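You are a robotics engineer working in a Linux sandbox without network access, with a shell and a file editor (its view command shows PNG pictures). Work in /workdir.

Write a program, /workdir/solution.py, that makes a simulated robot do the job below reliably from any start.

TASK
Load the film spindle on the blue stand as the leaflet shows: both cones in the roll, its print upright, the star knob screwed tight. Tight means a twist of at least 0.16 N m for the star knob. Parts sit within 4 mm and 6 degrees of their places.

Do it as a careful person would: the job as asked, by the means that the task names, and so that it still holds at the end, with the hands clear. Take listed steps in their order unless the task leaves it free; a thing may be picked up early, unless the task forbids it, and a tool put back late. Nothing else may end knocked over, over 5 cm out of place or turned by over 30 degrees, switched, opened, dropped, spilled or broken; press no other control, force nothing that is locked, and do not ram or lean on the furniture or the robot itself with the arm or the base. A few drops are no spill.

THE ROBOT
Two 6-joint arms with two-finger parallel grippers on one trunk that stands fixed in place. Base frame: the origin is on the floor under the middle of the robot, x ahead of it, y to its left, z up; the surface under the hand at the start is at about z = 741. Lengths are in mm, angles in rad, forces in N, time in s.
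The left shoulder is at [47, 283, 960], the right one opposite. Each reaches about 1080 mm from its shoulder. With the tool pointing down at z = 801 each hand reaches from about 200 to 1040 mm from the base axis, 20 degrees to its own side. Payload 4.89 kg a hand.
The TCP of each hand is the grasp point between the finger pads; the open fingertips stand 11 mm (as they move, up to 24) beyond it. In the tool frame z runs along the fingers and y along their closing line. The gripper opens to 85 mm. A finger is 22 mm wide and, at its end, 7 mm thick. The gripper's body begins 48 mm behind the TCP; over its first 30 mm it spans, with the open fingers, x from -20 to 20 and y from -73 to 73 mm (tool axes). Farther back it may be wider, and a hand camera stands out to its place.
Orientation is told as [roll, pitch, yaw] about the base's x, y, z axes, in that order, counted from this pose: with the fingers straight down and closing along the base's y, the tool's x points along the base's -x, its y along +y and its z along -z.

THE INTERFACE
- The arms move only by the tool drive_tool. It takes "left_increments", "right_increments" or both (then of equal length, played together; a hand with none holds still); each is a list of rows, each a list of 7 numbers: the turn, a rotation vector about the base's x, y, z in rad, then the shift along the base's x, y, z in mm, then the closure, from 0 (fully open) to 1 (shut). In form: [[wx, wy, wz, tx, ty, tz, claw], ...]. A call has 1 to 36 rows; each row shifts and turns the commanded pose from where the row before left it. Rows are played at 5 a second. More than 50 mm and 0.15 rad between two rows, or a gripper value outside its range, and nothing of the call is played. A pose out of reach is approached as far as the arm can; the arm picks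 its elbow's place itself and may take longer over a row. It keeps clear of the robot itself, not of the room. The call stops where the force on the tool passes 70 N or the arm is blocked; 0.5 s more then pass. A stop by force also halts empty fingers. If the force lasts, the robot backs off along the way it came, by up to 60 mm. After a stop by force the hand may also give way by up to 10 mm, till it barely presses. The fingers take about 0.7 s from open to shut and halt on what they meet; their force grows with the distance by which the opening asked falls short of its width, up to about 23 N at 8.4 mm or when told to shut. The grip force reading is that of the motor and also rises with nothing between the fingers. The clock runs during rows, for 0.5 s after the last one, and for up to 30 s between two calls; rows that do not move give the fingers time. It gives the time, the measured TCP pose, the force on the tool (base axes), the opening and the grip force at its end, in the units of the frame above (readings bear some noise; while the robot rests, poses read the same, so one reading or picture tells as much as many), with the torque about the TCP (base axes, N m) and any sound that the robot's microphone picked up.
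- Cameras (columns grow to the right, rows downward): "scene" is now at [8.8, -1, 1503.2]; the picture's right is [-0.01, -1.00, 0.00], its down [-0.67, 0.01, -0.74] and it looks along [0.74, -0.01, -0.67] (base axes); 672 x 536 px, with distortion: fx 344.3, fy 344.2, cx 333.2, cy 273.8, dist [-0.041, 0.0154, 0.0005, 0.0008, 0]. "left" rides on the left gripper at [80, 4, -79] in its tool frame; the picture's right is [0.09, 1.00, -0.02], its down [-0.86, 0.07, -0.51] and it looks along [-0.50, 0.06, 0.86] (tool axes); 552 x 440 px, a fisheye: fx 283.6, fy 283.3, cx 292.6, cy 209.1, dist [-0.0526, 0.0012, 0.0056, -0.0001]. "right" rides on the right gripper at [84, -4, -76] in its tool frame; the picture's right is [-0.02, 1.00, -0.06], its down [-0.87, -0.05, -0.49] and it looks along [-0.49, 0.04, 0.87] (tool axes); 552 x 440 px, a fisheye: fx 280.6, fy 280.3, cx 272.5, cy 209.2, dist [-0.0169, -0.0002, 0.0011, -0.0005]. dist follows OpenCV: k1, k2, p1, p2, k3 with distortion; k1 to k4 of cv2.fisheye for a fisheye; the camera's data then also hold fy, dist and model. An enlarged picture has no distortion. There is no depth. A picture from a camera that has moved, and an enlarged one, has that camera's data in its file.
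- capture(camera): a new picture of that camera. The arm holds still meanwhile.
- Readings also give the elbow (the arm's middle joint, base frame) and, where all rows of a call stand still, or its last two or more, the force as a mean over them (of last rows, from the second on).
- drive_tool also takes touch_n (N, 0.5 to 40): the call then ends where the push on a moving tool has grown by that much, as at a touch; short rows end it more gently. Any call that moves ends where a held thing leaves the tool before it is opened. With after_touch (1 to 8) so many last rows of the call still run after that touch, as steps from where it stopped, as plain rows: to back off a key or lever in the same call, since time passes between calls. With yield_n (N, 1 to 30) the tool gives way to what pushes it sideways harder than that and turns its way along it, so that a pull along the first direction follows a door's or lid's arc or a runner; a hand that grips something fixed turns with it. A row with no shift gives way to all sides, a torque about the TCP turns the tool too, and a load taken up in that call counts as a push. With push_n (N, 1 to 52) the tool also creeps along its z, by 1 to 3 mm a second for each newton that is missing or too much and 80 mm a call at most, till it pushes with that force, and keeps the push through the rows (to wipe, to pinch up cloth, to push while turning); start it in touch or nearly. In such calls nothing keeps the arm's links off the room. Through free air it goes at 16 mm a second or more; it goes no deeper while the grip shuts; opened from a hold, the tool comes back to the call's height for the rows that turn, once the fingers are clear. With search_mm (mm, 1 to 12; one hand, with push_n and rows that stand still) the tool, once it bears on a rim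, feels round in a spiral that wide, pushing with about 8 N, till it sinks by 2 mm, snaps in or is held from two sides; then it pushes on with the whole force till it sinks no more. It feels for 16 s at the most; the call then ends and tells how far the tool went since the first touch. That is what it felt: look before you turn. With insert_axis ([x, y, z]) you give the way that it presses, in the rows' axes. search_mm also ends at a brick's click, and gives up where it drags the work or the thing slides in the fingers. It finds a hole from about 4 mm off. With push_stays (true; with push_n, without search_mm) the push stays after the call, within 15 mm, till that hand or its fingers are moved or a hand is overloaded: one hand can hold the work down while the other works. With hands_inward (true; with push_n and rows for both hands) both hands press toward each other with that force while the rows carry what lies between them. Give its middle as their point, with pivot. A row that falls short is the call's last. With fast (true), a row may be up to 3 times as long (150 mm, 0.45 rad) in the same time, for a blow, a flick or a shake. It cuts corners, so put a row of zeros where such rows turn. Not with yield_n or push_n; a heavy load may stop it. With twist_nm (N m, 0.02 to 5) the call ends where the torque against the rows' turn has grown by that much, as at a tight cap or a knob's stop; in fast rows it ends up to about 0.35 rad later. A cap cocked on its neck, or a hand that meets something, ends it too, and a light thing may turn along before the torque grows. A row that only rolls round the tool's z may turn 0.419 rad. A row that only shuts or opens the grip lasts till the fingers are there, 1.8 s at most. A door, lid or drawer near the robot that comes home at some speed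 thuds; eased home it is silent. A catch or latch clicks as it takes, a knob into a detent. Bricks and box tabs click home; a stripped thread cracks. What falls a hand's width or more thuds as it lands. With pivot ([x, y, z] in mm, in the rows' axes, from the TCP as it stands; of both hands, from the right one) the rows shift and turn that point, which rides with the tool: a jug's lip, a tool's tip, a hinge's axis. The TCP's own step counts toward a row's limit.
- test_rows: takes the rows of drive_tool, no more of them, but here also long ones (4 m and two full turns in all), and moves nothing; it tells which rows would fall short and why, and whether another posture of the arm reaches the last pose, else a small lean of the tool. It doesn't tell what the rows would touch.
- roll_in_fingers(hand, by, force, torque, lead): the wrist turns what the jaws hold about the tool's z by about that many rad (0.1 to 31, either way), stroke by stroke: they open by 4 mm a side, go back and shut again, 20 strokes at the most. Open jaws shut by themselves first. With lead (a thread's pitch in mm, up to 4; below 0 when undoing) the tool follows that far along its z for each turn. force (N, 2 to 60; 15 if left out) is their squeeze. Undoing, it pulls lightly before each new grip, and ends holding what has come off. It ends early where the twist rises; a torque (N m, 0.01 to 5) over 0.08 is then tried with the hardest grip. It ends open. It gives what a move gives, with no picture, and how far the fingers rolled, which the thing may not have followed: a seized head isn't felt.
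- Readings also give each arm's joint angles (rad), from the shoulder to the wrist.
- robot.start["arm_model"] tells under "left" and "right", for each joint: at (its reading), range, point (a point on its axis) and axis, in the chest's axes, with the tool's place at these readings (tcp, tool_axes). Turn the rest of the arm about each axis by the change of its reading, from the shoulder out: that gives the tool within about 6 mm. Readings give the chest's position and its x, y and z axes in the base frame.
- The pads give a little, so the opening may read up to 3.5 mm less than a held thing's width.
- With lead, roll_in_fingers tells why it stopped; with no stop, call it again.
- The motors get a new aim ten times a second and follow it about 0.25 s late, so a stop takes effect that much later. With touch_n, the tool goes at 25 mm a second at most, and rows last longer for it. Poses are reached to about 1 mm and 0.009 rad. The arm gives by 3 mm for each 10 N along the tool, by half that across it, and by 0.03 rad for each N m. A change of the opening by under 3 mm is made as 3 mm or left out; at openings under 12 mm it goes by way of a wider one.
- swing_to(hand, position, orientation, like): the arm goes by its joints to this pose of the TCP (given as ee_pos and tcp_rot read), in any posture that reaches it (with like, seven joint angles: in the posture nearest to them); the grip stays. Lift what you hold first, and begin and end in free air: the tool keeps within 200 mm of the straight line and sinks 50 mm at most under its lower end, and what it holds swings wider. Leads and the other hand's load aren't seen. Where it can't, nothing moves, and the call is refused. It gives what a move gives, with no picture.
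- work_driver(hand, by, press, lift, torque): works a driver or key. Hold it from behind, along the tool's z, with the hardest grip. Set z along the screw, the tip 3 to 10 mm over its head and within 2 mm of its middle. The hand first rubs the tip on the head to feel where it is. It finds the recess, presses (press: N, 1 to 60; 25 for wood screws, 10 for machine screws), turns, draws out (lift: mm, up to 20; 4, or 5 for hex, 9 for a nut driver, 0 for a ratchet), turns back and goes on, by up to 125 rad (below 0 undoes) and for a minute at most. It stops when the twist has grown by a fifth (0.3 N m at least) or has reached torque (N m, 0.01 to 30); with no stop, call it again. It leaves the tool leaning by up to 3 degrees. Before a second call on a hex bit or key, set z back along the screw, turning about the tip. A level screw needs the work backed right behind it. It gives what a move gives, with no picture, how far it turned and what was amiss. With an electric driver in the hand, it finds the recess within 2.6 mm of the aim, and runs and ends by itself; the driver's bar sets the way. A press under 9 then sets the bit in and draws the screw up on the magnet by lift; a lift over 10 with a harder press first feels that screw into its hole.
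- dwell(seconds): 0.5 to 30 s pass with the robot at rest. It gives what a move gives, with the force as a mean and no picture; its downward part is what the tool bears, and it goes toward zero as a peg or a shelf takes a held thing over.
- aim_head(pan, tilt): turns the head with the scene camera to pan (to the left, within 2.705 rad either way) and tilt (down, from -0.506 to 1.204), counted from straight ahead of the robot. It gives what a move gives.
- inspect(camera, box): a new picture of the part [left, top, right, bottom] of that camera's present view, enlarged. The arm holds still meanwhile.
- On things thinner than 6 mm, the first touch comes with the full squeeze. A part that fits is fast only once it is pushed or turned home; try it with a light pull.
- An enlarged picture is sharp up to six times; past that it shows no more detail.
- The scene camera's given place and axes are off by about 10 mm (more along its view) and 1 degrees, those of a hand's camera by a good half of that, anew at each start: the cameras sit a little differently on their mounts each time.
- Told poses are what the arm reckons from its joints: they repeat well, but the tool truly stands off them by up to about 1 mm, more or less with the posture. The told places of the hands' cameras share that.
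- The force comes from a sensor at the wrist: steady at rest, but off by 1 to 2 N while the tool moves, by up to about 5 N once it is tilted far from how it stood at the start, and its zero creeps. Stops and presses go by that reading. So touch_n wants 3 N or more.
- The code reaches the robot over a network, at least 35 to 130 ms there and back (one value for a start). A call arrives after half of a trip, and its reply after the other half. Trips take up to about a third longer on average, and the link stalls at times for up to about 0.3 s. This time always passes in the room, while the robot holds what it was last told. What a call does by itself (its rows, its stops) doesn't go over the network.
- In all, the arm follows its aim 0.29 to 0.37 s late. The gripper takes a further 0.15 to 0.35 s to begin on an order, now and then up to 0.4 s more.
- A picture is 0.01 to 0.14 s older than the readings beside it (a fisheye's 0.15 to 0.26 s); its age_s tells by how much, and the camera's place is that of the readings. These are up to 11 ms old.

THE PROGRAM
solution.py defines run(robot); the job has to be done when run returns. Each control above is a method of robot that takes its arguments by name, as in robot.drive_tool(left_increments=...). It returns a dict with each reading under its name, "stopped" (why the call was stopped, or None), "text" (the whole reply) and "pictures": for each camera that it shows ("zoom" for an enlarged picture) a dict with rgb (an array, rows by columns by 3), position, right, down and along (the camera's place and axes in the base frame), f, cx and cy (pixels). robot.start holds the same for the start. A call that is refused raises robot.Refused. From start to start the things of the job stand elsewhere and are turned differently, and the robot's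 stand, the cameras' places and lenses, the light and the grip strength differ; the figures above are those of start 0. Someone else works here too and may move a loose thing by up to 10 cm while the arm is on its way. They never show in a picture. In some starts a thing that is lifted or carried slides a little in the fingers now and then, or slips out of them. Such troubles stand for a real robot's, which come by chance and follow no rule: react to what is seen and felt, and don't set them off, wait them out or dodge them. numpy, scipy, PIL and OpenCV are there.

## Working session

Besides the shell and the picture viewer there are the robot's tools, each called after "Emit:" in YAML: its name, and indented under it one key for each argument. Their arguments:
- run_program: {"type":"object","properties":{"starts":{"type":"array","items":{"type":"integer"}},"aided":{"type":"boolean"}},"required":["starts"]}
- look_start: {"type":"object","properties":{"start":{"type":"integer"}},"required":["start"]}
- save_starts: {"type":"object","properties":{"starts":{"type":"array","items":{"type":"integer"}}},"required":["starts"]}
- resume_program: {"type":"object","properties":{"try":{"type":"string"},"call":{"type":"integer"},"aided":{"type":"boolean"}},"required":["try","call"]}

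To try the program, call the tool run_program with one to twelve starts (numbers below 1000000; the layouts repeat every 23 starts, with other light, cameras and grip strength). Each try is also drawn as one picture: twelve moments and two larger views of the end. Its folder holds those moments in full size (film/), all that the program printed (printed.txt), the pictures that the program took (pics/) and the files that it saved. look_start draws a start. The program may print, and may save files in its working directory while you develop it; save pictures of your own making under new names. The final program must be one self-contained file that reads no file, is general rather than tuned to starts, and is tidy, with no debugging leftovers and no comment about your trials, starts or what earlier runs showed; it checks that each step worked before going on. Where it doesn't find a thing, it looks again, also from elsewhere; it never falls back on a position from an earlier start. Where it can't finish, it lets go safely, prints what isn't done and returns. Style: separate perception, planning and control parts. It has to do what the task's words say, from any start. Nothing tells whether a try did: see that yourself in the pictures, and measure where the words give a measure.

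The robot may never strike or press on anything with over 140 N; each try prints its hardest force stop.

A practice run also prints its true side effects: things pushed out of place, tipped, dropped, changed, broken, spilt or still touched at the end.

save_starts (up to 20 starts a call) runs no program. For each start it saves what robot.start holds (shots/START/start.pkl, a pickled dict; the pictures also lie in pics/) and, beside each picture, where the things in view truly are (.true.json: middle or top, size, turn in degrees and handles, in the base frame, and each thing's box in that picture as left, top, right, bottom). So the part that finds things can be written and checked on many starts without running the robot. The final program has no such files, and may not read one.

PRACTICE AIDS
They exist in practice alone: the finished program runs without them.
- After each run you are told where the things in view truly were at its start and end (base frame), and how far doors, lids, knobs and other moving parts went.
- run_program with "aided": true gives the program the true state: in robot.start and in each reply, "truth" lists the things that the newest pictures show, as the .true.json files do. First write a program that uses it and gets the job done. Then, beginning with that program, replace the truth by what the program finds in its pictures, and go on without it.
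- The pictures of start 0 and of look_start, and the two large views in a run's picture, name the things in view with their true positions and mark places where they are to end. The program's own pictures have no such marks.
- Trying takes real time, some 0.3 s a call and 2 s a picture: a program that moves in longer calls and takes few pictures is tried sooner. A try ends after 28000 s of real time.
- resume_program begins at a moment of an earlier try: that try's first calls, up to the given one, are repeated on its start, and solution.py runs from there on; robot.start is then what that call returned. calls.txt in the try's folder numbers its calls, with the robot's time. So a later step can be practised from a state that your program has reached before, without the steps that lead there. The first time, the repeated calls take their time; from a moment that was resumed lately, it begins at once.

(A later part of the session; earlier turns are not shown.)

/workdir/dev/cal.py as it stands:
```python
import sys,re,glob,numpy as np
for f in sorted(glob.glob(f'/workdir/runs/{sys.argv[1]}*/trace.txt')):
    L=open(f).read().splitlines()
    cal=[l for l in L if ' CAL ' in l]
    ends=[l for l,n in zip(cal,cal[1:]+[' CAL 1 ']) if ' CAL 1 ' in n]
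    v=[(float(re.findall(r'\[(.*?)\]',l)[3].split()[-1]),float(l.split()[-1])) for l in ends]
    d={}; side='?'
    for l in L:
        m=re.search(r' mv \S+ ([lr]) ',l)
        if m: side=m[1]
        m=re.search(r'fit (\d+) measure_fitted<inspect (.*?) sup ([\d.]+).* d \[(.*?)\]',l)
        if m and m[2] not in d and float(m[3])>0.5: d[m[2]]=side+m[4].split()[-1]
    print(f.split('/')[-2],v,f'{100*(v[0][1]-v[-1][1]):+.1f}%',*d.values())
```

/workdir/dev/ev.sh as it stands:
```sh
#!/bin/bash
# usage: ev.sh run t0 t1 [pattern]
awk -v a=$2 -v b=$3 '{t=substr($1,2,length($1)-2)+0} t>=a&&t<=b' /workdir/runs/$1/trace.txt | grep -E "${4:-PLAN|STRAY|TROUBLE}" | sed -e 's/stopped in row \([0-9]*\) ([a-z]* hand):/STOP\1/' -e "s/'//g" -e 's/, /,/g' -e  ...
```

```bash
cd /workdir && ls runs/034_start119 && grep CAL runs/034_start119/trace.txt | head -20; dev/ev.sh 034_start119 0 1100 | awk -f dev/best.awk | cut -c1-200 | head -70
```

```text
calls.txt
film
film.png
log.pkl
pics
printed.txt
solution.py
trace.txt
[15] CAL 1 [-0.2 -1.3  0.7] [ 7.1 -0.4 -0.3] [840.1   0.7 753. ] -38.6 1.0165
[20] CAL 2 [-1.7  7.8  5.4] [ 1.7 -2.  -1.2] [848.7  -5.7 762.9] -38.6 0.9910
[24] CAL 3 [-2.  -2.2 21.7] [ 0.9  0.  -6.7] [848.8  -5.4 742.9] -38.0 0.9942
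[28] CAL 4 [-0.8 -4.2 21.3] [-1.5 -0.8 -7.2] [850.   -4.9 740.5] -38.1 1.0020
[31] CAL 5 [-0.6 -4.1 21.1] [-1.4 -1.2 -7.9] [850.   -4.9 740.4] -38.0 1.0031
[40] CAL 1 [ 0.1 -0.2  0.1] [-1.6 -0.1 -0.4] [855.9  -6.4 742.2] -38.1 1.0068
[44] CAL 2 [ 2.9 -6.6 -7. ] [-0.8 -2.6 -2.5] [851.1  -6.9 733.5] -37.9 1.0383
[48] CAL 3 [  2.6  -3.1 -11.5] [-1.7 -1.6 -0. ] [850.6  -6.8 740.7] -38.1 1.0342
[52] CAL 4 [  3.2  -5.5 -10.9] [-3.  -0.9  0. ] [850.7  -5.5 738.4] -38.2 1.0375
[56] CAL 5 [  3.1  -5.7 -10.8] [-3.4 -0.8  0.1] [850.7  -5.5 738.4] -38.2 1.0373
[62] PLAN fitting 14 spindle sup 0.53 at [901.1 179.2 745.6] slope 0.1>31 yaw -21.6 -> 0.8 left spindle lean 42 az 0 spot 0 to spindle at [850.7 -5.5 747.6] slope 0.0>0 yaw -38.2 az -17
[120] PLAN fitting 23 pulley sup 0.78 at [688.3 27.7 738.4] slope 0.0>-59 -> 0.8 left pulley lean 42 az -15 spot 0 to pulley at [850.7 -5.5 771.1] slope 0.0>0 az -15
[170] PLAN fitting 29 plate~ sup 0.71 at [721.5 336.5 738.4] slope 0.4>6 -> 0.8 left plate~ lean 42 az 0 spot 0 to plate~ at [850.7 -5.5 782.8] slope 0.0>0 az -15
[224] PLAN fitting 37 roll sup 0.67 at [896.1 -247.8 738.4] slope 0.2>40 -> 0.8 right roll lean 42 az 15 spot 1 to roll at [850.7 -5.5 796.6] slope 0.0>0 az 15
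[284] STRAY [45,46] [938. -4.1 804.5] roll sup 0.46 at [850.2 -4.2 762.9] slope 0.4>71 
[295] STRAY [45,46,47] [938. -4.1 804.5] roll sup 0.78 at [850.6 -5.1 800.3] slope 0.5>-5 
[295] PLAN fitting 47 roll sup 0.78 at [850.6 -5.1 800.3] slope 0.5>-5 None
[295] PLAN detour 47 roll sup 0.78 at [850.6 -5.1 800.3] slope 0.5>-5 None
[295] PLAN detour 47 roll sup 0.78 at [850.6 -5.1 800.3] slope 0.5>-5 None
[295] PLAN detour 47 roll sup 0.78 at [850.6 -5.1 800.3] slope 0.5>-5 None
[295] PLAN detour 47 roll sup 0.78 at [850.6 -5.1 800.3] slope 0.5>-5 None
[295] TROUBLE no arm can bring the roll to the stand
[334] STRAY [52,53] [936.2 -5. 805. ] roll sup 0.74 at [851.6 -7.8 799.8] slope 0.9>71 
[334] PLAN fitting 53 roll sup 0.74 at [851.6 -7.8 799.8] slope 0.9>71 None
[334] PLAN detour 53 roll sup 0.74 at [851.6 -7.8 799.8] slope 0.9>71 None
[334] PLAN detour 53 roll sup 0.74 at [851.6 -7.8 799.8] slope 0.9>71 None
[334] PLAN detour 53 roll sup 0.74 at [851.6 -7.8 799.8] slope 0.9>71 None
[334] PLAN detour 53 roll sup 0.74 at [851.6 -7.8 799.8] slope 0.9>71 None
[334] TROUBLE no arm can bring the roll to the stand
[370] STRAY [58,59] [936.9 -4.9 804.8] roll sup 0.45 at [849.7 -2.7 763.3] slope 0.6>-39 
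[381] STRAY [58,59,60] [936.9 -4.9 804.8] roll sup 0.43 at [850.3 -4.9 763.1] slope 0.5>37 
[381] PLAN fitting 60 roll sup 0.43 at [850.3 -4.9 763.1] slope 0.5>37 None
[381] PLAN detour 60 roll sup 0.43 at [850.3 -4.9 763.1] slope 0.5>37 None
[381] PLAN detour 60 roll sup 0.43 at [850.3 -4.9 763.1] slope 0.5>37 None
[381] PLAN detour 60 roll sup 0.43 at [850.3 -4.9 763.1] slope 0.5>37 None
[381] PLAN detour 60 roll sup 0.43 at [850.3 -4.9 763.1] slope 0.5>37 None
[381] TROUBLE no arm can bring the roll to the stand
[422] STRAY [65,66] [936.4 -5. 805.1] roll~ sup 0.42 at [841.3 33.1 792.6] slope 42.0>-76 
[433] STRAY [65,66,67] [936.4 -5. 805.1] roll sup 0.75 at [850.6 -4.9 800.3] slope 0.5>-8 
[433] PLAN fitting 67 roll sup 0.75 at [850.6 -4.9 800.3] slope 0.5>-8 None
[433] PLAN detour 67 roll sup 0.75 at [850.6 -4.9 800.3] slope 0.5>-8 None
[433] PLAN detour 67 roll sup 0.75 at [850.6 -4.9 800.3] slope 0.5>-8 None
[433] PLAN detour 67 roll sup 0.75 at [850.6 -4.9 800.3] slope 0.5>-8 None
[433] PLAN detour 67 roll sup 0.75 at [850.6 -4.9 800.3] slope 0.5>-8 None
[433] TROUBLE no arm can bring the roll to the stand
[458] PLAN fitting 70 plate sup 0.71 at [761. -360.2 738.4] slope 0.4>19 -> 3.5 right plate lean 20 az 0 spot 0 to plate at [850.7 -5.5 898.6] slope 0.0>0 az 15
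[529] STRAY [82,83] [791.1 15.7 771.1] plate~ sup 0.31 at [809.3 2.6 762.3] slope 29.2>-14 
[538] STRAY [82,83,84] [791.1 15.7 771.1] plate~ sup 0.34 at [808.9 3. 764.7] slope 28.0>-10 
[559] STRAY [85,86] [790.7 -23.2 771.1] plate~ sup 0.29 at [836.9 -14. 751.3] slope 13.3>34 
[582] STRAY [88,89] [858.4 87.1 882.4] plate sup 0.25 at [814.7 65.9 785.6] slope 70.7>-46 
[600] STRAY [90,91] [847.3 -79.4 771.1] plate sup 0.34 at [809.2 -38.9 745.8] slope 32.8>31 
[608] STRAY [90,91,92] [847.3 -79.4 771.1] plate sup 0.29 at [811.3 -54.2 744.4] slope 27.7>27 
[633] STRAY [94,95] [859.2 87.5 882.4] plate sup 0.23 at [845.8 30.9 796.9] slope 87.0>146 
[651] STRAY [96,97] [848.6 -80.1 771.1] plate sup 0.33 at [809.6 -40.1 744. ] slope 33.4>33 
[660] STRAY [96,97,98] [848.6 -80.1 771.1] plate sup 0.33 at [836.8 -41.4 733.8] slope 20.9>-2 
[679] STRAY [100,101] [834.6 -72.1 771.1] plate~ sup 0.35 at [816.2 -31.9 765.8] slope 28.3>39 
[687] STRAY [100,101,102] [834.6 -72.1 771.1] plate sup 0.29 at [806.5 -43.6 743.7] slope 27.0>19 
[712] STRAY [104,105] [844.6 62.1 771.1] plate sup 0.34 at [816.3 22.6 749. ] slope 31.0>6 
[720] STRAY [104,105,106] [844.6 62.1 771.1] plate sup 0.31 at [813.7 31.5 745.6] slope 27.9>12 
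[763] STRAY [110,111] [796.7 -29.2 771.1] plate~ sup 0.31 at [822.7 -7. 735.6] slope 1.5>-116 
[772] STRAY [110,111,112] [796.7 -29.2 771.1] plate sup 0.29 at [805.1 -49.7 745.8] slope 27.1>30 
[797] STRAY [114,115] [795.5 39.1 771.1] plate sup 0.36 at [800.9 12. 746.4] slope 31.5>-19 
[806] STRAY [114,115,116] [795.5 39.1 771.1] plate sup 0.35 at [807.4 11.8 745. ] slope 26.8>-17 
[833] STRAY [118,119] [829.6 -108.9 771.1] plate sup 0.33 at [850.5 -31.9 727.7] slope 11.3>76 
[842] STRAY [118,119,120] [829.6 -108.9 771.1] plate sup 0.28 at [819.6 -51.1 743.6] slope 24.6>3 
[867] STRAY [122,123] [816.6 107.9 771.1] plate sup 0.38 at [836.4 26.4 732.8] slope 2.5>97 
[876] STRAY [122,123,124] [816.6 107.9 771.1] plate sup 0.35 at [819.9 29.2 744.2] slope 21.8>33 
[876] TROUBLE the plate is nowhere to be seen
[893] PLAN fitting 127 red disc sup 0.90 at [735.6 192.7 738.4] slope 0.1>22 -> 1.3 left red disc lean 20 az -15 spot 0 to red disc at [850.7 -5.5 936.3] slope 0.0>0 az -15
[907] TROUBLE the fingers did not get the red disc
[934] STRAY [134,135] [743.9 191.9 742.3] red disc sup 0.83 at [742.5 193.2 738.9] slope 1.1>-73 
[934] PLAN fitting 135 red disc sup 0.83 at [742.5 193.2 738.9] slope 1.1>-73 -> 1.4 left red disc lean 20 az -15 spot 0 to red disc at [850.7 -5.5 936.3] slope 0.0>0 az -15
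[969] PLAN fitting 140 knob sup 0.92 at [692.7 -232. 738.4] slope 0.0>-7 yaw -15.1 -> 0.4 right knob lean 20 az 15 spot 0 to knob at [850.7 -5.5 944.8] slope 0.0>0 yaw -38.2 az 15
```

```bash
cd /workdir && cat src/45_look.py && cat src/26_bench.py
```

```text
class Lookout:
    """Takes the pictures that the job needs, and keeps the bench up to date with them."""
    # Azimuth, lean and distance of the views by which a hand's camera is calibrated on the stand.
    CALIBRATION_VIEWS = [(0, 0, 340), (-75, 0, 215), (0, 42, 200), (75, 0, 215), (0, -15, 230)]

    def __init__(self, body, bench):
        self.body, self.bench = body, bench
        self.stands = {}  # the stand as each arm measures it

    # ---- getting ready

    def prepare(self):
        """Finds the things, and puts all three cameras right by the stand."""
        bench, head = self.bench, self.body.head
        views, rough = self.overlook(), bench.stand
        for arm in self.body.arms.values():
            self.calibrate_hand(arm)
        bench.scale = np.mean([stand.scale for stand in self.stands.values()])
        for side, stand in self.stands.items():
            self.stands[side] = bench.stand = replace(stand, scale=bench.scale)
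        camera, stand = views[0].told, bench.stand
        head.error = Pose(pos=camera.local(stand.middle) - camera.local(rough.middle) * stand.scale / rough.scale)
        bench.table = find_table(View(head.lens, head.error), bench.z)
        bench.leaflet = find_leaflet([View(view.picture, head.error) for view in views], bench.table, bench.z)

    def table_views(self):
        """Two enlarged views from the head that cover the work top."""
        self.body.park()
        (near, right), (far, left) = self.bench.table.min(0), self.bench.table.max(0)
        middle, z = (left + right) / 2, self.bench.z
        return [self.body.head.zoom([(near, edge, z), (near, inner, z), (far, middle, z)], 10)
                for edge, inner in ((left, middle - 50), (right, middle + 50))]

    def overlook(self):
        """Finds the table, the leaflet, the stand and the loose things from the head."""
        bench, body = self.bench, self.body
        body.park()
        for pan in (0.0, 0.3, -0.3):
            body.link.call("aim_head", pan=pan, tilt=0.76)
            body.link.call("dwell", seconds=0.5)
            bench.table = find_table(body.head.capture(), bench.z)
            if bench.table is not None:
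                views = self.table_views()
                bench.leaflet = find_leaflet(views, bench.table, bench.z)
                seen = find_things(views, bench.ground(), bench.z, bench.scale)
                bench.note([thing for thing in seen if thing.shape is not STAND])
                bench.stand = next((thing for thing in seen if thing.shape is STAND), None)
                if bench.stand:
                    return views
        raise Trouble("the blue stand is nowhere to be seen")

    def calibrate_hand(self, arm):
        bench, stand, sightings = self.bench, self.bench.stand, []
        for angles_and_distance in self.CALIBRATION_VIEWS:
            if not self.body.face(arm, stand.middle, *angles_and_distance):
                continue
            views, ground = [arm.camera.zoom(stand.middle, 110 if sightings else 150)], bench.ground(stand.bottom, 250)
            for rough in find_things(views, ground, stand.bottom[2], stand.scale, [STAND], bench.loose)[:1]:
                yaw = stand.yaw + wrap(rough.yaw - stand.yaw, STAND.period)
                guess = standing(STAND, rough.bottom, rough.scale, yaw)
                sightings.append((views[0], measure(views, guess, 2, 3, DEG, blockers=bench.loose)))
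                arm.camera.error, stand = calibrate(sightings, stand)
        if len(sightings) < 3:
            raise Trouble(f"the {arm.side} hand's camera could not measure the stand")
        self.stands[arm.side] = bench.stand = stand
        bench.z, bench.scale = stand.bottom[2], stand.scale

    # ---- finding a loose part

    def take_in(self, views, ground, shapes):
        """Notes the standing things of these shapes, either way up, that the views show; gives them."""
        bench, eye = self.bench, views[0].camera.pos
        names = {HOLDER.name if shape is SPINDLE else shape.name for shape in shapes}
        sought = [shape for shape in LOOKS if shape.name in names]
        seen = find_things(views, ground, bench.z, bench.scale, sought, bench.stack)
        seen = [thing for thing in seen if not any(part.hides(thing.middle[None], eye)[0] for part in bench.stack[1:])]
        bench.note(seen)
        return [thing for thing in seen if thing in bench.loose]

    def locate(self, shape, trusting):
        """A loose part of that shape, and whether a hand has examined it; trusting lets the head's word do."""
        bench, views = self.bench, self.table_views()
        self.take_in(views, bench.ground(), [HOLDER] + [step.shape for step in STEPS[len(bench.stack):]])
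        part = min(bench.each(shape), key=lambda thing: (thing.shape is not shape, thing.support), default=None)
        if trusting and part and part.shape is shape:
            return part, False
        likely = part and (part.shape is shape or len(bench.each(shape)) == bench.due(shape))
        for spot in chain([part.middle] if likely else [], self.search(shape, views)):
            thing = self.examine(shape, spot)
            if thing:
                return thing, True
        raise Trouble(f"the {shape.name} is nowhere to be seen")

    def search(self, shape, head_views):
        """Places where a part of that shape may lie: first as the head sees it, then as the hands do."""
        bench, body = self.bench, self.body

        def spots(views, ground):
            found = [spot for view in views for spot in stray_spots(view, ground, bench.z, bench.things(), shape)]
            return [spot for _, spot in sorted(found, key=lambda each: -each[0])[:len(views) + 1]]

        yield from spots(head_views, bench.ground())
        behind = [thing.middle + 110 * unit(thing.middle * (1, 1, 0)) for thing in bench.each(ROLL) + [bench.stand]]
        for x, y in [place[:2] for place in behind] + list(product((950, 650), (-130, 130, -400, 400))):
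            place = np.array([x, y, bench.z + 10])
            arm = next((arm for arm in body.arms_toward(place) if body.face(arm, place, 0, 5, 400)), None)
            if arm:
                yield from spots([arm.camera.zoom(place, 230)], bench.ground(place, 330))

    def examine(self, shape, spot):
        """Looks at a spot from several sides; notes and gives the part that lies there, if any."""
        bench, body, views, thing = self.bench, self.body, [], None
        guess = standing(shape, spot - UP * shape.height / 2, bench.scale)
        size = np.hypot(shape.radius, shape.height / 2)
        stale = [other for other in bench.each(shape) if norm(other.middle - spot) < size]
        for arm, azimuth in product(body.arms_toward(spot), (50, -50, 0)):
            if body.face(arm, spot, azimuth, 30, 300):
                views.append(arm.camera.zoom(spot, 1.3 * size + 45))
                if len(views) > 1:
                    known = [other for other in bench.things() if other not in stale]
                    thing = find_stray(views, bench.ground(spot, 350), bench.z, known, guess)
                    if len(views) > 2 or not 0.3 < thing.support < 0.5:
                        break
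        bench.forget(*stale)
        if not thing or thing.support < 0.38:
            return None
        bench.note([thing])
        return thing

    def confirm(self, arm, thing):
        """Looks from well above whether the thing still stands where the head saw it."""
        if not self.body.face(arm, thing.bottom, 0, 15, 400):
            return thing
        self.bench.forget(thing)
        views = [arm.camera.zoom([thing.bottom, thing.top], 130)]
        for seen in self.take_in(views, self.bench.ground(thing.bottom, 220), [thing.shape]):
            if seen.shape is thing.shape and norm(seen.bottom - thing.bottom) < 25:
                return seen
        raise Trouble(f"the {thing.shape.name} is no longer where it was")

    # ---- measuring from close by

    def measure_loose(self, arm, thing):
        """The thing as the hand sees it just before gripping; a spindle in its holder goes by that."""
        level, upright = self.stands[arm.side].bottom[2], slope(thing.axis) < 5 * DEG
        holders = [holder for holder in self.bench.each(HOLDER) if thing.shape is SPINDLE and upright]
        guess = holders[0] if holders else thing
        view = arm.camera.zoom([guess.bottom, guess.top], guess.shape.radius + 20)
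        if upright and abs(guess.bottom[2] - level) < 3:
            guess = standing(guess.shape, (*guess.bottom[:2], level), self.bench.scale, guess.yaw)
            seen = measure([view], guess, 2, 0.5, 0.3 * DEG, scale=0.005)
        else:
            seen = measure([view], guess, 1, 1, DEG)
        if seen.support < (0.2 if seen.shape.name == SPINDLE.name else 0.36):
            raise Trouble(f"the {thing.shape.name} is no longer where it was")
        return fit_spindle(view, seen) if holders else seen

    def measure_load(self, arm):
        """Measures how the part lies in the fingers, where it may have slid or swung; gives a close view of it."""
        shape = arm.held.shape
        heights = (-25, 20) if shape in (SPINDLE, KNOB) else (0, shape.height)
        for searching in (False, True, False):
            loads = slipped(arm.load, arm.hand) if searching else [arm.load]
            view = arm.camera.zoom([load.on_axis(height) for load in loads for height in heights], shape.radius + 14)
            seen = clearest(fit_held(view, load, arm.hand) for load in loads)
            if seen.support > 0.4:
                arm.hold(read_foot(view, seen) if shape is SPINDLE else seen)
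                if not searching:
                    return view
        raise Trouble(f"the {shape.name} does not show in the fingers")

    def measure_axis(self, arm, view):
        """Where the socket or the spindle's tip is, from the view of the held part where that shows it."""
        stand = self.stands[arm.side]
        guide = {SPINDLE: stand, KNOB: seated(STEPS[-2], stand)}.get(arm.held.shape)
        if guide:
            seen = measure([view], guide, 1.5, 1, 0.3 * DEG, 0.5 * DEG, blockers=[arm.load] + self.bench.stack[:1])
            if seen.support > 0.4:
                return (view.at_height(seen.top, stand.top[2]) if guide is stand else seen.top)[:2]
        return stand.top[:2]

    def measure_fitted(self, arm, step):
        """The step's part on the spindle, which may lean, as the hand's camera now sees it; or None."""
        stand = self.stands[arm.side]
        seat = seated(step, stand)
        ends = [seat.bottom, seat.on_axis(60) if step.shape is SPINDLE else seat.top + 8 * UP]
        views, blockers = [arm.camera.zoom(ends, step.shape.radius + 20)], [stand] + self.bench.stack
        spread = [0.8, 0.8, 2.5, 2 * DEG, 2 * DEG, 6 * DEG if step.shape is KNOB else 0, 0]
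        guesses = [seat.spun(spin * DEG).shifted(UP * lift)
                   for spin, lift in product((0, 15, 30, 45) if step.shape is KNOB else (0,), (0, 7))]
        best = clearest(EdgeFit(views, guess, Pose(pos=stand.top), spread, blockers).solve() for guess in guesses)
        return best if best.support > 0.4 else None


class Bench:
    """What is known of the table and the things on it."""
    FARTHEST = 1160

    def __init__(self):
        self.z, self.scale = 741.0, 1.0
        self.table = self.leaflet = self.stand = None
        self.loose, self.stack = [], []

    def things(self):
        return [thing for thing in [self.leaflet, self.stand] + self.loose + self.stack if thing]

    def travel_height(self, hang=0.0):
        """The TCP's height at which the fingers, and what hangs so far under them, pass over the spindle."""
        return self.z + (STAND.bore.z0 + SPINDLE.height + hang) * self.scale + 46

    def ground(self, around=None, reach=0.0):
        """The free table top as far as the arms reach, or its part within reach of a point."""
        ground = Ground(self.table if around is None else list(product(*np.add.outer(around[:2], (-reach, reach)))))
        ground.region &= ground.within(self.table) & (ground.xy[..., 0] < self.FARTHEST)
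        if self.leaflet:
            ground.region &= LEAFLET.layers[0].outside(self.leaflet.pose.local(ground.points(self.z))) > 12
        return ground

    def each(self, shape):
        """The loose things of that shape, either way up."""
        return [thing for thing in self.loose if thing.shape.name == shape.name]

    def due(self, shape):
        """How many things of that shape, either way up, there should be lying about."""
        return (2 if shape.name == PLATE.name else 1) - sum(thing.shape.name == shape.name for thing in self.stack)

    def note(self, seen):
        """Takes in things just seen, clearest first; those not seen are kept where they last were."""
        for name, shape in {thing.shape.name: thing.shape for thing in seen}.items():
            new, old = [thing for thing in seen if thing.shape.name == name][:self.due(shape)], self.each(shape)
            old.sort(key=lambda thing: -min((norm(thing.middle - other.middle) for other in new), default=0))
            self.loose = [thing for thing in self.loose if thing not in old] + (new + old)[:self.due(shape)]

    def forget(self, *things):
        self.loose = [other for other in self.loose if other not in things]
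```

```bash
cd /workdir && dev/ev.sh 034_start119 0 60 . | cut -c1-190 | grep -v "^.*CALL" | head -70
```

```text
[3] mv park<overlook l 11 p [469.5,500.4,1083.3] r [-0.002,0.0,0.0] F [1.0,-0.1,0.6] Tz -0.01 w 85.1 
[6] mv park<overlook r 11 p [469.8,-499.8,1083.1] r [0.0,0.0,0.0] F [0.4,-0.4,0.1] Tz 0.0 w 85.1 
[15] mv travel<face l 18 p [805.0,2.9,1006.1] r [0.0,0.001,-0.348] F [-0.1,-0.2,0.2] Tz 0.01 w 85.1 
[15] fit 3 calibrate_hand<prepare stand sup 0.64 at [849.9 -1.8 741. ] slope 0.4>141 yaw -38.6 d [-3.6 -4.5 0. ]
[15] fit 3 calibrate_hand<prepare stand sup 0.67 at [850. -1.8 741.2] slope 0.8>163 yaw -38.6 d [0.1 0. 0.2]
[15] CAL 1 [-0.2 -1.3 0.7] [7.1 -0.4 -0.3] [840.1 0.7 753. ] -38.6 1.0165
[20] mv travel<face l 16 p [828.2,-26.9,896.9] r [0.003,0.007,-2.005] F [0.1,0.0,1.0] Tz 0.02 w 85.1 
[20] fit 4 calibrate_hand<prepare stand sup 0.56 at [856.3 2.5 753. ] slope 0.3>-143 yaw -38.7 d [-1.8 -4.2 0. ]
[20] fit 4 calibrate_hand<prepare stand sup 0.64 at [856. 2.4 753.1] slope 1.0>-144 yaw -38.7 d [-0.2 -0. 0.1]
[20] CAL 2 [-1.7 7.8 5.4] [1.7 -2. -1.2] [848.7 -5.7 762.9] -38.6 0.9910
[24] mv travel<face l 17 p [799.4,12.0,885.4] r [-0.006,-0.74,-0.34] F [-0.7,0.8,-0.7] Tz -0.03 w 85.1 
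[24] fit 5 calibrate_hand<prepare stand sup 0.55 at [831. 1.5 762.9] slope 0.6>-70 yaw -38.3 d [2.3 -4.8 0. ]
[24] fit 5 calibrate_hand<prepare stand sup 0.55 at [831. 1.5 762.9] slope 0.6>-75 yaw -38.3 d [0. -0. -0.]
[24] CAL 3 [-2. -2.2 21.7] [0.9 0. -6.7] [848.8 -5.4 742.9] -38.0 0.9942
[28] mv travel<face l 12 p [844.8,-8.0,890.1] r [0.0,-0.26,0.611] F [0.2,-0.5,-0.7] Tz 0.03 w 85.1 
[28] fit 6 calibrate_hand<prepare stand sup 0.72 at [851.2 -5.7 742.9] slope 0.4>4 yaw -38.2 d [0.3 -0.3 -0. ]
[28] fit 6 calibrate_hand<prepare stand sup 0.71 at [851.2 -5.8 742.9] slope 0.5>-1 yaw -38.2 d [0. -0. 0.]
[28] CAL 4 [-0.8 -4.2 21.3] [-1.5 -0.8 -7.2] [850. -4.9 740.5] -38.1 1.0020
[31] mv travel<face l 11 p [839.5,-1.1,901.3] r [0.002,-0.265,-0.344] F [0.1,0.5,0.1] Tz -0.02 w 85.1 
[31] fit 7 calibrate_hand<prepare stand sup 0.65 at [849.8 -4.8 740.5] slope 0.3>-99 yaw -37.9 d [-0.2 -1.9 0. ]
[31] fit 7 calibrate_hand<prepare stand sup 0.66 at [849.8 -4.8 740.5] slope 0.4>-115 yaw -37.9 d [-0. -0. -0.1]
[31] CAL 5 [-0.6 -4.1 21.1] [-1.4 -1.2 -7.9] [850. -4.9 740.4] -38.0 1.0031
[36] mv park<travel l 19 p [469.7,499.9,1082.9] r [0.0,0.002,0.004] F [1.2,-0.1,-0.2] Tz 0.0 w 85.1 
[40] mv travel<face r 17 p [788.0,-26.6,996.9] r [0.0,-0.257,0.335] F [-0.4,-0.7,-0.4] Tz 0.04 w 85.1 
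[40] fit 8 calibrate_hand<prepare stand sup 0.83 at [856. -6.3 740.4] slope 0.1>14 yaw -38.1 d [-0. -1.3 0. ]
[40] fit 8 calibrate_hand<prepare stand sup 0.81 at [855.9 -6.3 740.5] slope 0.2>4 yaw -38.1 d [-0.1 -0. 0.2]
[40] CAL 1 [0.1 -0.2 0.1] [-1.6 -0.1 -0.4] [855.9 -6.4 742.2] -38.1 1.0068
[44] mv travel<face r 14 p [853.5,-3.0,890.2] r [-0.001,-0.262,-0.978] F [0.0,-0.4,0.0] Tz 0.04 w 85.1 
[44] fit 9 calibrate_hand<prepare stand sup 0.66 at [852.5 -11.5 742.2] slope 0.3>-154 yaw -37.9 d [-3.4 -5.1 0. ]
[44] fit 9 calibrate_hand<prepare stand sup 0.69 at [852.5 -11.6 741.9] slope 0.7>-150 yaw -37.7 d [-0. -0.1 -0.2]
[44] CAL 2 [2.9 -6.6 -7. ] [-0.8 -2.6 -2.5] [851.1 -6.9 733.5] -37.9 1.0383
[48] mv travel<face r 14 p [801.4,-23.4,856.3] r [0.003,-0.735,0.325] F [-0.4,-0.5,-0.8] Tz 0.13 w 85.1 
[48] fit 10 calibrate_hand<prepare stand sup 0.58 at [856.2 -4.4 733.5] slope 0.3>103 yaw -38.3 d [1.1 0.5 0. ]
[48] fit 10 calibrate_hand<prepare stand sup 0.60 at [856. -4.6 733.8] slope 0.5>94 yaw -38.3 d [-0.2 -0.1 0.3]
[48] CAL 3 [2.6 -3.1 -11.5] [-1.7 -1.6 -0. ] [850.6 -6.8 740.7] -38.1 1.0342
[52] mv travel<face r 14 p [851.1,-11.5,888.0] r [-0.004,-0.264,1.641] F [-0.7,-0.5,0.4] Tz -0.04 w 85.1 
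[52] fit 11 calibrate_hand<prepare stand sup 0.68 at [852.1 -4.3 740.7] slope 0.2>115 yaw -38.2 d [-2.5 2.4 0. ]
[52] fit 11 calibrate_hand<prepare stand sup 0.66 at [852. -4. 740.4] slope 0.3>147 yaw -38.5 d [-0.1 0.3 -0.3]
[52] CAL 4 [3.2 -5.5 -10.9] [-3. -0.9 0. ] [850.7 -5.5 738.4] -38.2 1.0375
[56] mv travel<face r 14 p [839.3,-9.1,899.7] r [0.002,-0.262,0.335] F [-0.3,0.0,-0.4] Tz 0.02 w 85.1 
[56] fit 12 calibrate_hand<prepare stand sup 0.73 at [850.8 -5.5 738.4] slope 0.2>29 yaw -38.1 d [0.1 0.1 0. ]
[56] fit 12 calibrate_hand<prepare stand sup 0.72 at [850.8 -5.5 738.5] slope 0.2>25 yaw -38.1 d [-0. 0. 0.1]
[56] CAL 5 [3.1 -5.7 -10.8] [-3.4 -0.8 0.1] [850.7 -5.5 738.4] -38.2 1.0373
```

```bash
cd /workdir && cat src/24_calib.py && cat dev/hooks.py && python3 dev/cal.py 033 | head -30
```

```text
def calibrate(sightings, guess):
    """A hand camera's mounting error and the stand, from sightings (view, stand as fitted in it)."""
    face = STAND.layers[0].z1

    def unpack(unknowns):
        shift, yaw, scale = unknowns[6:9], unknowns[9], unknowns[10]
        return Pose.of(unknowns), standing(STAND, guess.bottom + shift, guess.scale + scale, guess.yaw + yaw)

    def misfit(unknowns):
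        error, stand = unpack(unknowns)
        terms = [unknowns / ([5] * 3 + [0.6 * DEG] * 3 + [30, 30, 15, 5 * DEG, 0.05])]
        for view, seen in sightings:
            camera = view.told @ error
            place = camera.apply(view.camera.local(seen.on_axis(face)) * stand.scale / seen.scale)
            axes = camera.rot @ view.camera.rot.T @ seen.pose.rot
            terms += [(place - stand.on_axis(face)) / 0.5, turn_between(stand.pose.rot, axes) / (0.25 * DEG)]
        return np.concatenate(terms)

    return unpack(least_squares(misfit, np.zeros(11), x_scale="jac", loss="soft_l1", f_scale=2).x)


# ======== development hooks (not part of the final program)
import pickle as _pk, traceback as _tb, sys as _sys
np.set_printoptions(precision=1,suppress=True,linewidth=250)
_LOG=[]; _TR=open('trace.txt','w'); _S={'t':0,'job':None,'truth':None}
def _say(*a): print(f"[{_S['t']:.0f}]",*a,file=_TR,flush=True)
def _where():
    f=_sys._getframe(2); n=[]
    while f:
        if f.f_code.co_qualname.startswith(('Job.','Lookout.','Body.')) and f.f_code.co_name!='go' and '<' not in f.f_code.co_qualname: n.append(f.f_code.co_name)
        f=f.f_back
    return '<'.join(n[:2])
_call=Link.call
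def _c(self,control,**a):
    r=_call(self,control,**a); _S['t']=r.get('time',_S['t'])
    if r.get('truth'): _S['truth']=r['truth']
    if control in('capture','inspect'):
        P=list(r['pictures'].values())[0]; P['id']=len(_LOG)
        _LOG.append(dict(cam=a['camera'],tag=_where(),t=_S['t'],pic={**P,'rgb':cv2.imencode('.png',P['rgb'])[1]},truth=r.get('truth'),fits=[],
            state={k:v for k,v in self.readings.items() if k not in('pictures','text','arm_model','truth')}))
        _S['truth']=r.get('truth')
    elif control=='drive_tool':
        h=list(a)[0].split('_')[0]; g={k:v for k,v in a.items() if 'incr' not in k}
        _say('  mv',_where(),h[0],len(list(a.values())[0]),g or '','p',r[h+'_ee_pos'],'r',r[h+'_tcp_rot'],'F',r[h+'_ft_force'],'Tz',r[h+'_ft_torque'][2],'w',r[h+'_grip_width'],(r['stopped'] or '')[:34],r.get('heard') or '')
    return r
Link.call=_c
_BASE=(STAND,HOLDER,SPINDLE,PULLEY,PLATE,ROLL,DISC,KNOB,LEAFLET)
def _nm(t): return t.shape.name+('' if t.shape in _BASE else '~')
def _enc(t): return ('hand',t.pose.rot,t.pose.pos,t.opening) if isinstance(t,Hand) else (_nm(t),t.pose.rot,t.pose.pos,t.scale,t.support)
def _desc(r,truth=None):
    tr=[t for t in truth or [] if t['name'].split()[-1]==r.shape.name.split()[-1]]
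    tr=min(tr,key=lambda t:norm(r.middle-t['centre'])) if tr else None
    return ' '.join(map(str,(_nm(r),f'sup {r.support:.2f}','at',r.bottom,f'slope {slope(r.axis)/DEG:.1f}>{bearing(r.axis)/DEG:.0f}',f'yaw {r.yaw/DEG:.1f}' if r.shape.period else '',
                 *(('| err',r.middle-tr['centre'],'tilt',tr['tilt'],f"dyaw {wrap(r.yaw-tr['yaw']*DEG,r.shape.period)/DEG:.1f}" if r.shape.period else '') if tr else ()))))
_solve=EdgeFit.solve
def _s(self):
    r=_solve(self)
    for v in self.views:
        i=v.picture.get('id')
        if i is None: return r
        _LOG[i]['fits'].append(dict(guess=_enc(self.guess),fit=_enc(r),cam=(v.camera.rot,v.camera.pos),frame=(self.frame.rot,self.frame.pos),spread=self.spread.sum(0),blockers=[_enc(b) for b in (*v.blockers,*self.blockers)]))
    if _LOG[i]['cam']!='scene' and len(self.views)==1: _say('  fit',i,_where(),_desc(r,_LOG[i]['truth']),'d',r.bottom-self.guess.bottom)
    return r
EdgeFit.solve=_s
_fs=find_stray
def find_stray(views,*a):
    r=_fs(views,*a); _say('STRAY',[v.picture['id'] for v in views],a[-1].middle,_desc(r,_S['truth'])); return r
_rf=read_foot
def read_foot(v,s):
    r=_rf(v,s); _say('  foot',f'{wrap(r.yaw-s.yaw,np.pi/2)/DEG:.0f}' if r is not s else 'unclear'); return r
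def _bench(b): return dict(stand=_enc(b.stand),loose=[_enc(t) for t in b.loose],stack=[_enc(t) for t in b.stack],leaflet=b.leaflet and _enc(b.leaflet),table=b.table,z=b.z,scale=b.scale)
_cal=calibrate
def calibrate(s,g):
    e,st=_cal(s,g); _say('CAL',len(s),e.pos,turn_between(np.eye(3),e.rot)/DEG*10,st.bottom,f'{st.yaw/DEG:.1f} {st.scale:.4f}'); return e,st
def _planned(name):
    f=getattr(Planner,name)
    def g(self,step,thing,*a,**k):
        t=f(self,step,thing,*a,**k)
        if _sys._getframe(1).f_code.co_name!='detour' and (name=='detour' or _sys._getframe(1).f_code.co_name!='clearing'):
            _LOG[-1]['plan']=dict(_bench(self.bench),thing=_enc(thing))
            _say('PLAN',name,len(_LOG)-1,_desc(thing),t and f'-> {t.cost:.1f} {t.take.side} {_nm(t.take.thing)} lean {t.take.lean/DEG:.0f} az {wrap(t.take.azimuth)/DEG:.0f} spot {t.take.spot} to {_desc(t.put.thing)} az {wrap(t.put.azimuth)/DEG:.0f}')
        return t
    setattr(Planner,name,g)
_planned('fitting'); _planned('detour')
_tq=Arm.torque
def _q(self,p):
    r=_tq(self,p); _say(f'  torque {r:.3f}'); return r
Arm.torque=_q
_sk=Planner.stroke
def _k(self,*a):
    r=_sk(self,*a); _say('  stroke',np.array(r)/DEG); return r
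Planner.stroke=_k
_ti=Trouble.__init__
def _tin(self,m): _ti(self,m); _say('TROUBLE',m)
Trouble.__init__=_tin
_run=run
def run(robot):
    try: _run(robot)
    finally: _pk.dump(_LOG,open('log.pkl','wb')); _say('END')
033_start100 [(732.9, 0.9992), (732.1, 1.0042)] -0.5% l0.3 r1.5 l-0.1 r0.3 r1.1 l0. l0.5
033_start101 [(738.0, 0.9933), (738.3, 0.9949)] -0.2% l1.2 r1. l0.5 r-0.4 r0.4 l0.2 r0.6
033_start102 [(731.5, 0.9773), (730.7, 0.9838)] -0.7% l0.5 l0.6 l-0.3 l-1.1 r0.6 l-0.5 l-0.2
033_start103 [(746.7, 1.0095), (745.3, 1.0391)] -3.0% l-0. l-1. l-2.2 r2.2 r2.5 l-1.9 l-1.
033_start104 [(749.3, 1.0007), (748.7, 1.003)] -0.2% l0.6 l0.5 l-0.7 r-0.5 r-0.1 r0. l-0.2
033_start105 [(738.9, 0.9857), (739.1, 0.9912)] -0.5% l0.7 l0.6 l-0.2 r-0.1 r0.5 r0.7 r0.5
033_start94 [(742.4, 1.0421), (743.9, 1.0467)] -0.5% l0.7 l1.1 l0.1 r-0.2 r0.8 l-0.5 l0.5
033_start95 [(735.5, 1.035), (736.0, 1.0433)] -0.8% l0.6 l0.6 l-0.5 r0.9 r1.6 l0. r1.9
033_start96 [(738.0, 1.033), (737.5, 1.0345)] -0.2% l0.9 l1.1 l0.3 r-0.1 r0.6 l0.1 r0.9
033_start97 [(743.1, 1.0159), (742.4, 1.0205)] -0.5% l0.6 r0.9 l-0.2 l-1.1 l0.1 l-0.6 l0.2
033_start98 [(740.9, 0.9949), (740.3, 0.9993)] -0.4% r0.9 l0.7 l-0.5 r-0.7 r0. r0. r0.2
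033_start99 [(739.0, 0.999), (740.0, 0.9944)] +0.5% l1. r0.7 l0.3 r-0.6 r0.1 l0.3 r-0.2
```

```bash
cd /workdir && dev/ev.sh 034_start119 90 285 "slide_home|inspect|measure_fitted" | awk -f dev/best.awk | cut -c1-190 | head -50; python3 dev/cal.py 034; python3 dev/cal.py 032; cat dev/cal.py
```

```text
[106] mv slide_home<put_on l 5 {touch_n: 6} p [845.0,-3.6,855.1] r [0.0,-0.721,-0.291] F [-1.2,1.6,-1.3] Tz -0.09 w 13.7 STOP5 the 
[114] fit 21 measure_fitted<inspect spindle sup 0.87 at [850. -5.3 749. ] slope 0.6>-41 yaw -38.0 d [-0. -0.4 -0.5]
[154] mv slide_home<put_on l 36 {touch_n: 6} p [843.1,-3.0,796.3] r [0.0,-0.731,-0.267] F [0.9,-0.1,-1.7] Tz -0.04 w 52.9 
[155] mv slide_home<put_on l 2 {touch_n: 6} p [843.1,-2.8,795.5] r [0.0,-0.735,-0.267] F [-0.7,0.5,-0.6] Tz -0.02 w 52.9 STOP2 the 
[164] fit 27 measure_fitted<inspect pulley sup 0.96 at [850.5 -5.3 771.5] slope 0.2>-38 d [0.5 -0.4 -8.5]
[204] mv slide_home<put_on l 36 {touch_n: 6} p [843.4,-3.5,833.8] r [0.01,-0.747,-0.267] F [-0.5,0.6,2.9] Tz -0.03 w 47.6 
[206] mv slide_home<put_on l 3 p [843.5,-3.6,833.8] r [0.01,-0.745,-0.269] F [-0.3,0.3,-0.3] Tz -0.02 w 47.6 
[206] fit 33 measure_load<slide_home plate~ sup 0.67 at [850.3 -5.7 782.4] slope 0.5>-55 d [-0.1 0.3 0. ]
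[207] mv slide_home<put_on l 3 p [843.0,-2.6,833.9] r [-0.003,-0.751,-0.26] F [1.0,-0.4,-0.8] Tz -0.02 w 47.6 
[208] mv slide_home<put_on l 2 {touch_n: 8} p [843.0,-2.4,833.9] r [-0.008,-0.75,-0.259] F [-0.6,-1.3,4.2] Tz 0.01 w 47.6 
[210] mv slide_home<put_on l 3 p [843.1,-2.5,833.9] r [-0.003,-0.749,-0.259] F [-0.2,-0.3,1.9] Tz -0.01 w 47.6 
[210] fit 34 measure_load<slide_home plate~ sup 0.65 at [850. -5.5 782.6] slope 0.4>115 d [0. -0.4 0.1]
[211] mv slide_home<put_on l 3 p [843.1,-2.5,834.0] r [0.0,-0.749,-0.263] F [0.2,-2.1,-0.2] Tz -0.04 w 47.6 
[212] mv slide_home<put_on l 2 {touch_n: 10} p [843.0,-2.1,833.1] r [0.005,-0.756,-0.267] F [-0.6,-0.1,0.7] Tz -0.03 w 47.6 STOP2 the 
[220] fit 35 measure_fitted<inspect plate~ sup 0.71 at [850.8 -4.9 783.4] slope 0.4>-27 d [0.8 0.1 -8.3]
[257] mv slide_home<put_on r 33 {touch_n: 6} p [855.1,-46.6,926.3] r [-0.007,-0.742,0.265] F [-0.6,-0.4,-3.7] Tz 0.11 w 22.1 STOP32 th 
[264] fit 41 measure_fitted<inspect roll sup 0.89 at [849.6 -6. 800.6] slope 0.5>32 d [-1.1 -0.4 -2.9]
[267] fit 42 measure_fitted<inspect roll sup 0.87 at [850.5 -7. 800.8] slope 0.4>48 d [-0.3 -1.4 -2.8]
034_start106 [(748.8, 0.9855), (747.8, 0.9871)] -0.2% r0.8 r1.1 l0.2 r-0.2 r0.6 r0.3 r0.9
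034_start108 [(742.6, 1.0162), (743.0, 1.0191)] -0.3% l0.8 r1. l-0.3 r-0.3 r0.1 r0.1 r0.3
034_start110 [(732.4, 1.0212), (732.2, 1.0193)] +0.2% l0.6 l1.3 l0.3 r-0.9 r-0.4 l-0.1 r-0.2
034_start111 [(741.3, 1.0062), (742.2, 1.0127)] -0.6% l0.5 l0.4 l-0.4 r0. r1.1 l-0.7 r1.2
034_start115 [(741.7, 1.0342), (740.9, 1.0365)] -0.2% l0.9 r1.6 l-0. r-0.2 r0.8 r0. r0.3
034_start116 [(733.6, 1.0079), (733.9, 1.0047)] +0.3% l0.9 r1.3 l0.2 r-0.4 r-0. l-0. r0.5
034_start117 [(743.3, 1.0417), (743.3, 1.0469)] -0.5% l0.3 l0.7 l-0.2 r-0.3 l0.5 l-0.7 l-0.1
034_start118 [(735.0, 1.0438), (734.6, 1.0441)] -0.0% l0.5 l0.9 l0.3 r-0.5 r0.4 l0. r0.2
034_start119 [(740.4, 1.0031), (738.4, 1.0373)] -3.4% l-0.5 l-1.6 l-1.4 r4. r4.3 l-0.3 r5.4
034_start120 [(743.7, 1.0104), (744.4, 1.0189)] -0.8% l0.1 r1.3 l-0.6 l-1.1 l0.3 l-0.4 l-0.2
034_start123 [(733.3, 0.9992), (732.5, 0.9975)] +0.2% l0.5 r1.3 l-0.2 r0.1 r0.8 l0.5 l1.1
034_start129 [(750.1, 0.9845), (748.1, 0.9836)] +0.1% r1. r0.6 l0.1 r-0.2 r0.9 r0.6 r1.1
032_start73 [(741.4, 1.037), (738.0, 1.0315)] +0.5% l-0.2 l1. l0.1 r-0.9 r-0.2 l-0.2 r0.1
032_start80 [(746.6, 1.0248), (746.2, 1.0208)] +0.4% l0.8 l1.4 l0.7 r0.1 r0.8 l1. l1.6
032_start81 [(748.5, 1.0016), (748.2, 0.998)] +0.4% l1.2 l1.6 l0.6 r-0.6 r0.1 r-0.1 l1.1
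032_start82 [(738.8, 0.9861), (739.1, 0.9913)] -0.5% l0.2 l0.5 l-0.2 r0. r0.6 r0.3 r0.5
032_start83 [(748.8, 0.9891), (748.4, 0.9847)] +0.4% r0.5 r1. l0.7 r-1. r-0.1 r-0.2 r0.1
032_start84 [(733.3, 0.9701), (732.5, 0.9635)] +0.7% l0.9 l1.1 l0.5 r-0.7 r0.1 l0.6 r0.2
032_start85 [(742.3, 1.0114), (743.4, 1.0161)] -0.5% l0.6 r1. l0.2 r0.1 r1.2 r0.8 r1.1
032_start86 [(733.2, 1.005), (732.7, 1.0049)] +0.0% l0.7 l1.3 l0.3 r0.2 r1.6 r0.9 r1.3
032_start87 [(731.1, 1.021), (732.9, 1.0173)] +0.4% l0.7 l1. l0.2 r-0.7 r0.2 l0.3 r0.2
032_start88 [(741.6, 1.0053), (740.7, 1.011)] -0.6% l0.6 l0.8 l-0.3 r0. r0.7 l-0.2 r1.
032_start92 [(741.9, 1.034), (741.1, 1.0345)] -0.0% l0.9 r0.9 l0.3 r-0.5 r0.1 r0.1 r0.1
032_start93 [(734.5, 0.9984), (733.8, 0.9989)] -0.1% l0.6 r1.8 l0.2 r0.5 r1.1 l0.3 r1.9
import sys,re,glob,numpy as np
for f in sorted(glob.glob(f'/workdir/runs/{sys.argv[1]}*/trace.txt')):
    L=open(f).read().splitlines()
    cal=[l for l in L if ' CAL ' in l]
    ends=[l for l,n in zip(cal,cal[1:]+[' CAL 1 ']) if ' CAL 1 ' in n]
    v=[(float(re.findall(r'\[(.*?)\]',l)[3].split()[-1]),float(l.split()[-1])) for l in ends]
    d={}; side='?'
    for l in L:
        m=re.search(r' mv \S+ ([lr]) ',l)
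        if m: side=m[1]
        m=re.search(r'fit (\d+) measure_fitted<inspect (.*?) sup ([\d.]+).* d \[(.*?)\]',l)
        if m and m[2] not in d and float(m[3])>0.5: d[m[2]]=side+m[4].split()[-1]
    print(f.split('/')[-2],v,f'{100*(v[0][1]-v[-1][1]):+.1f}%',*d.values())
```

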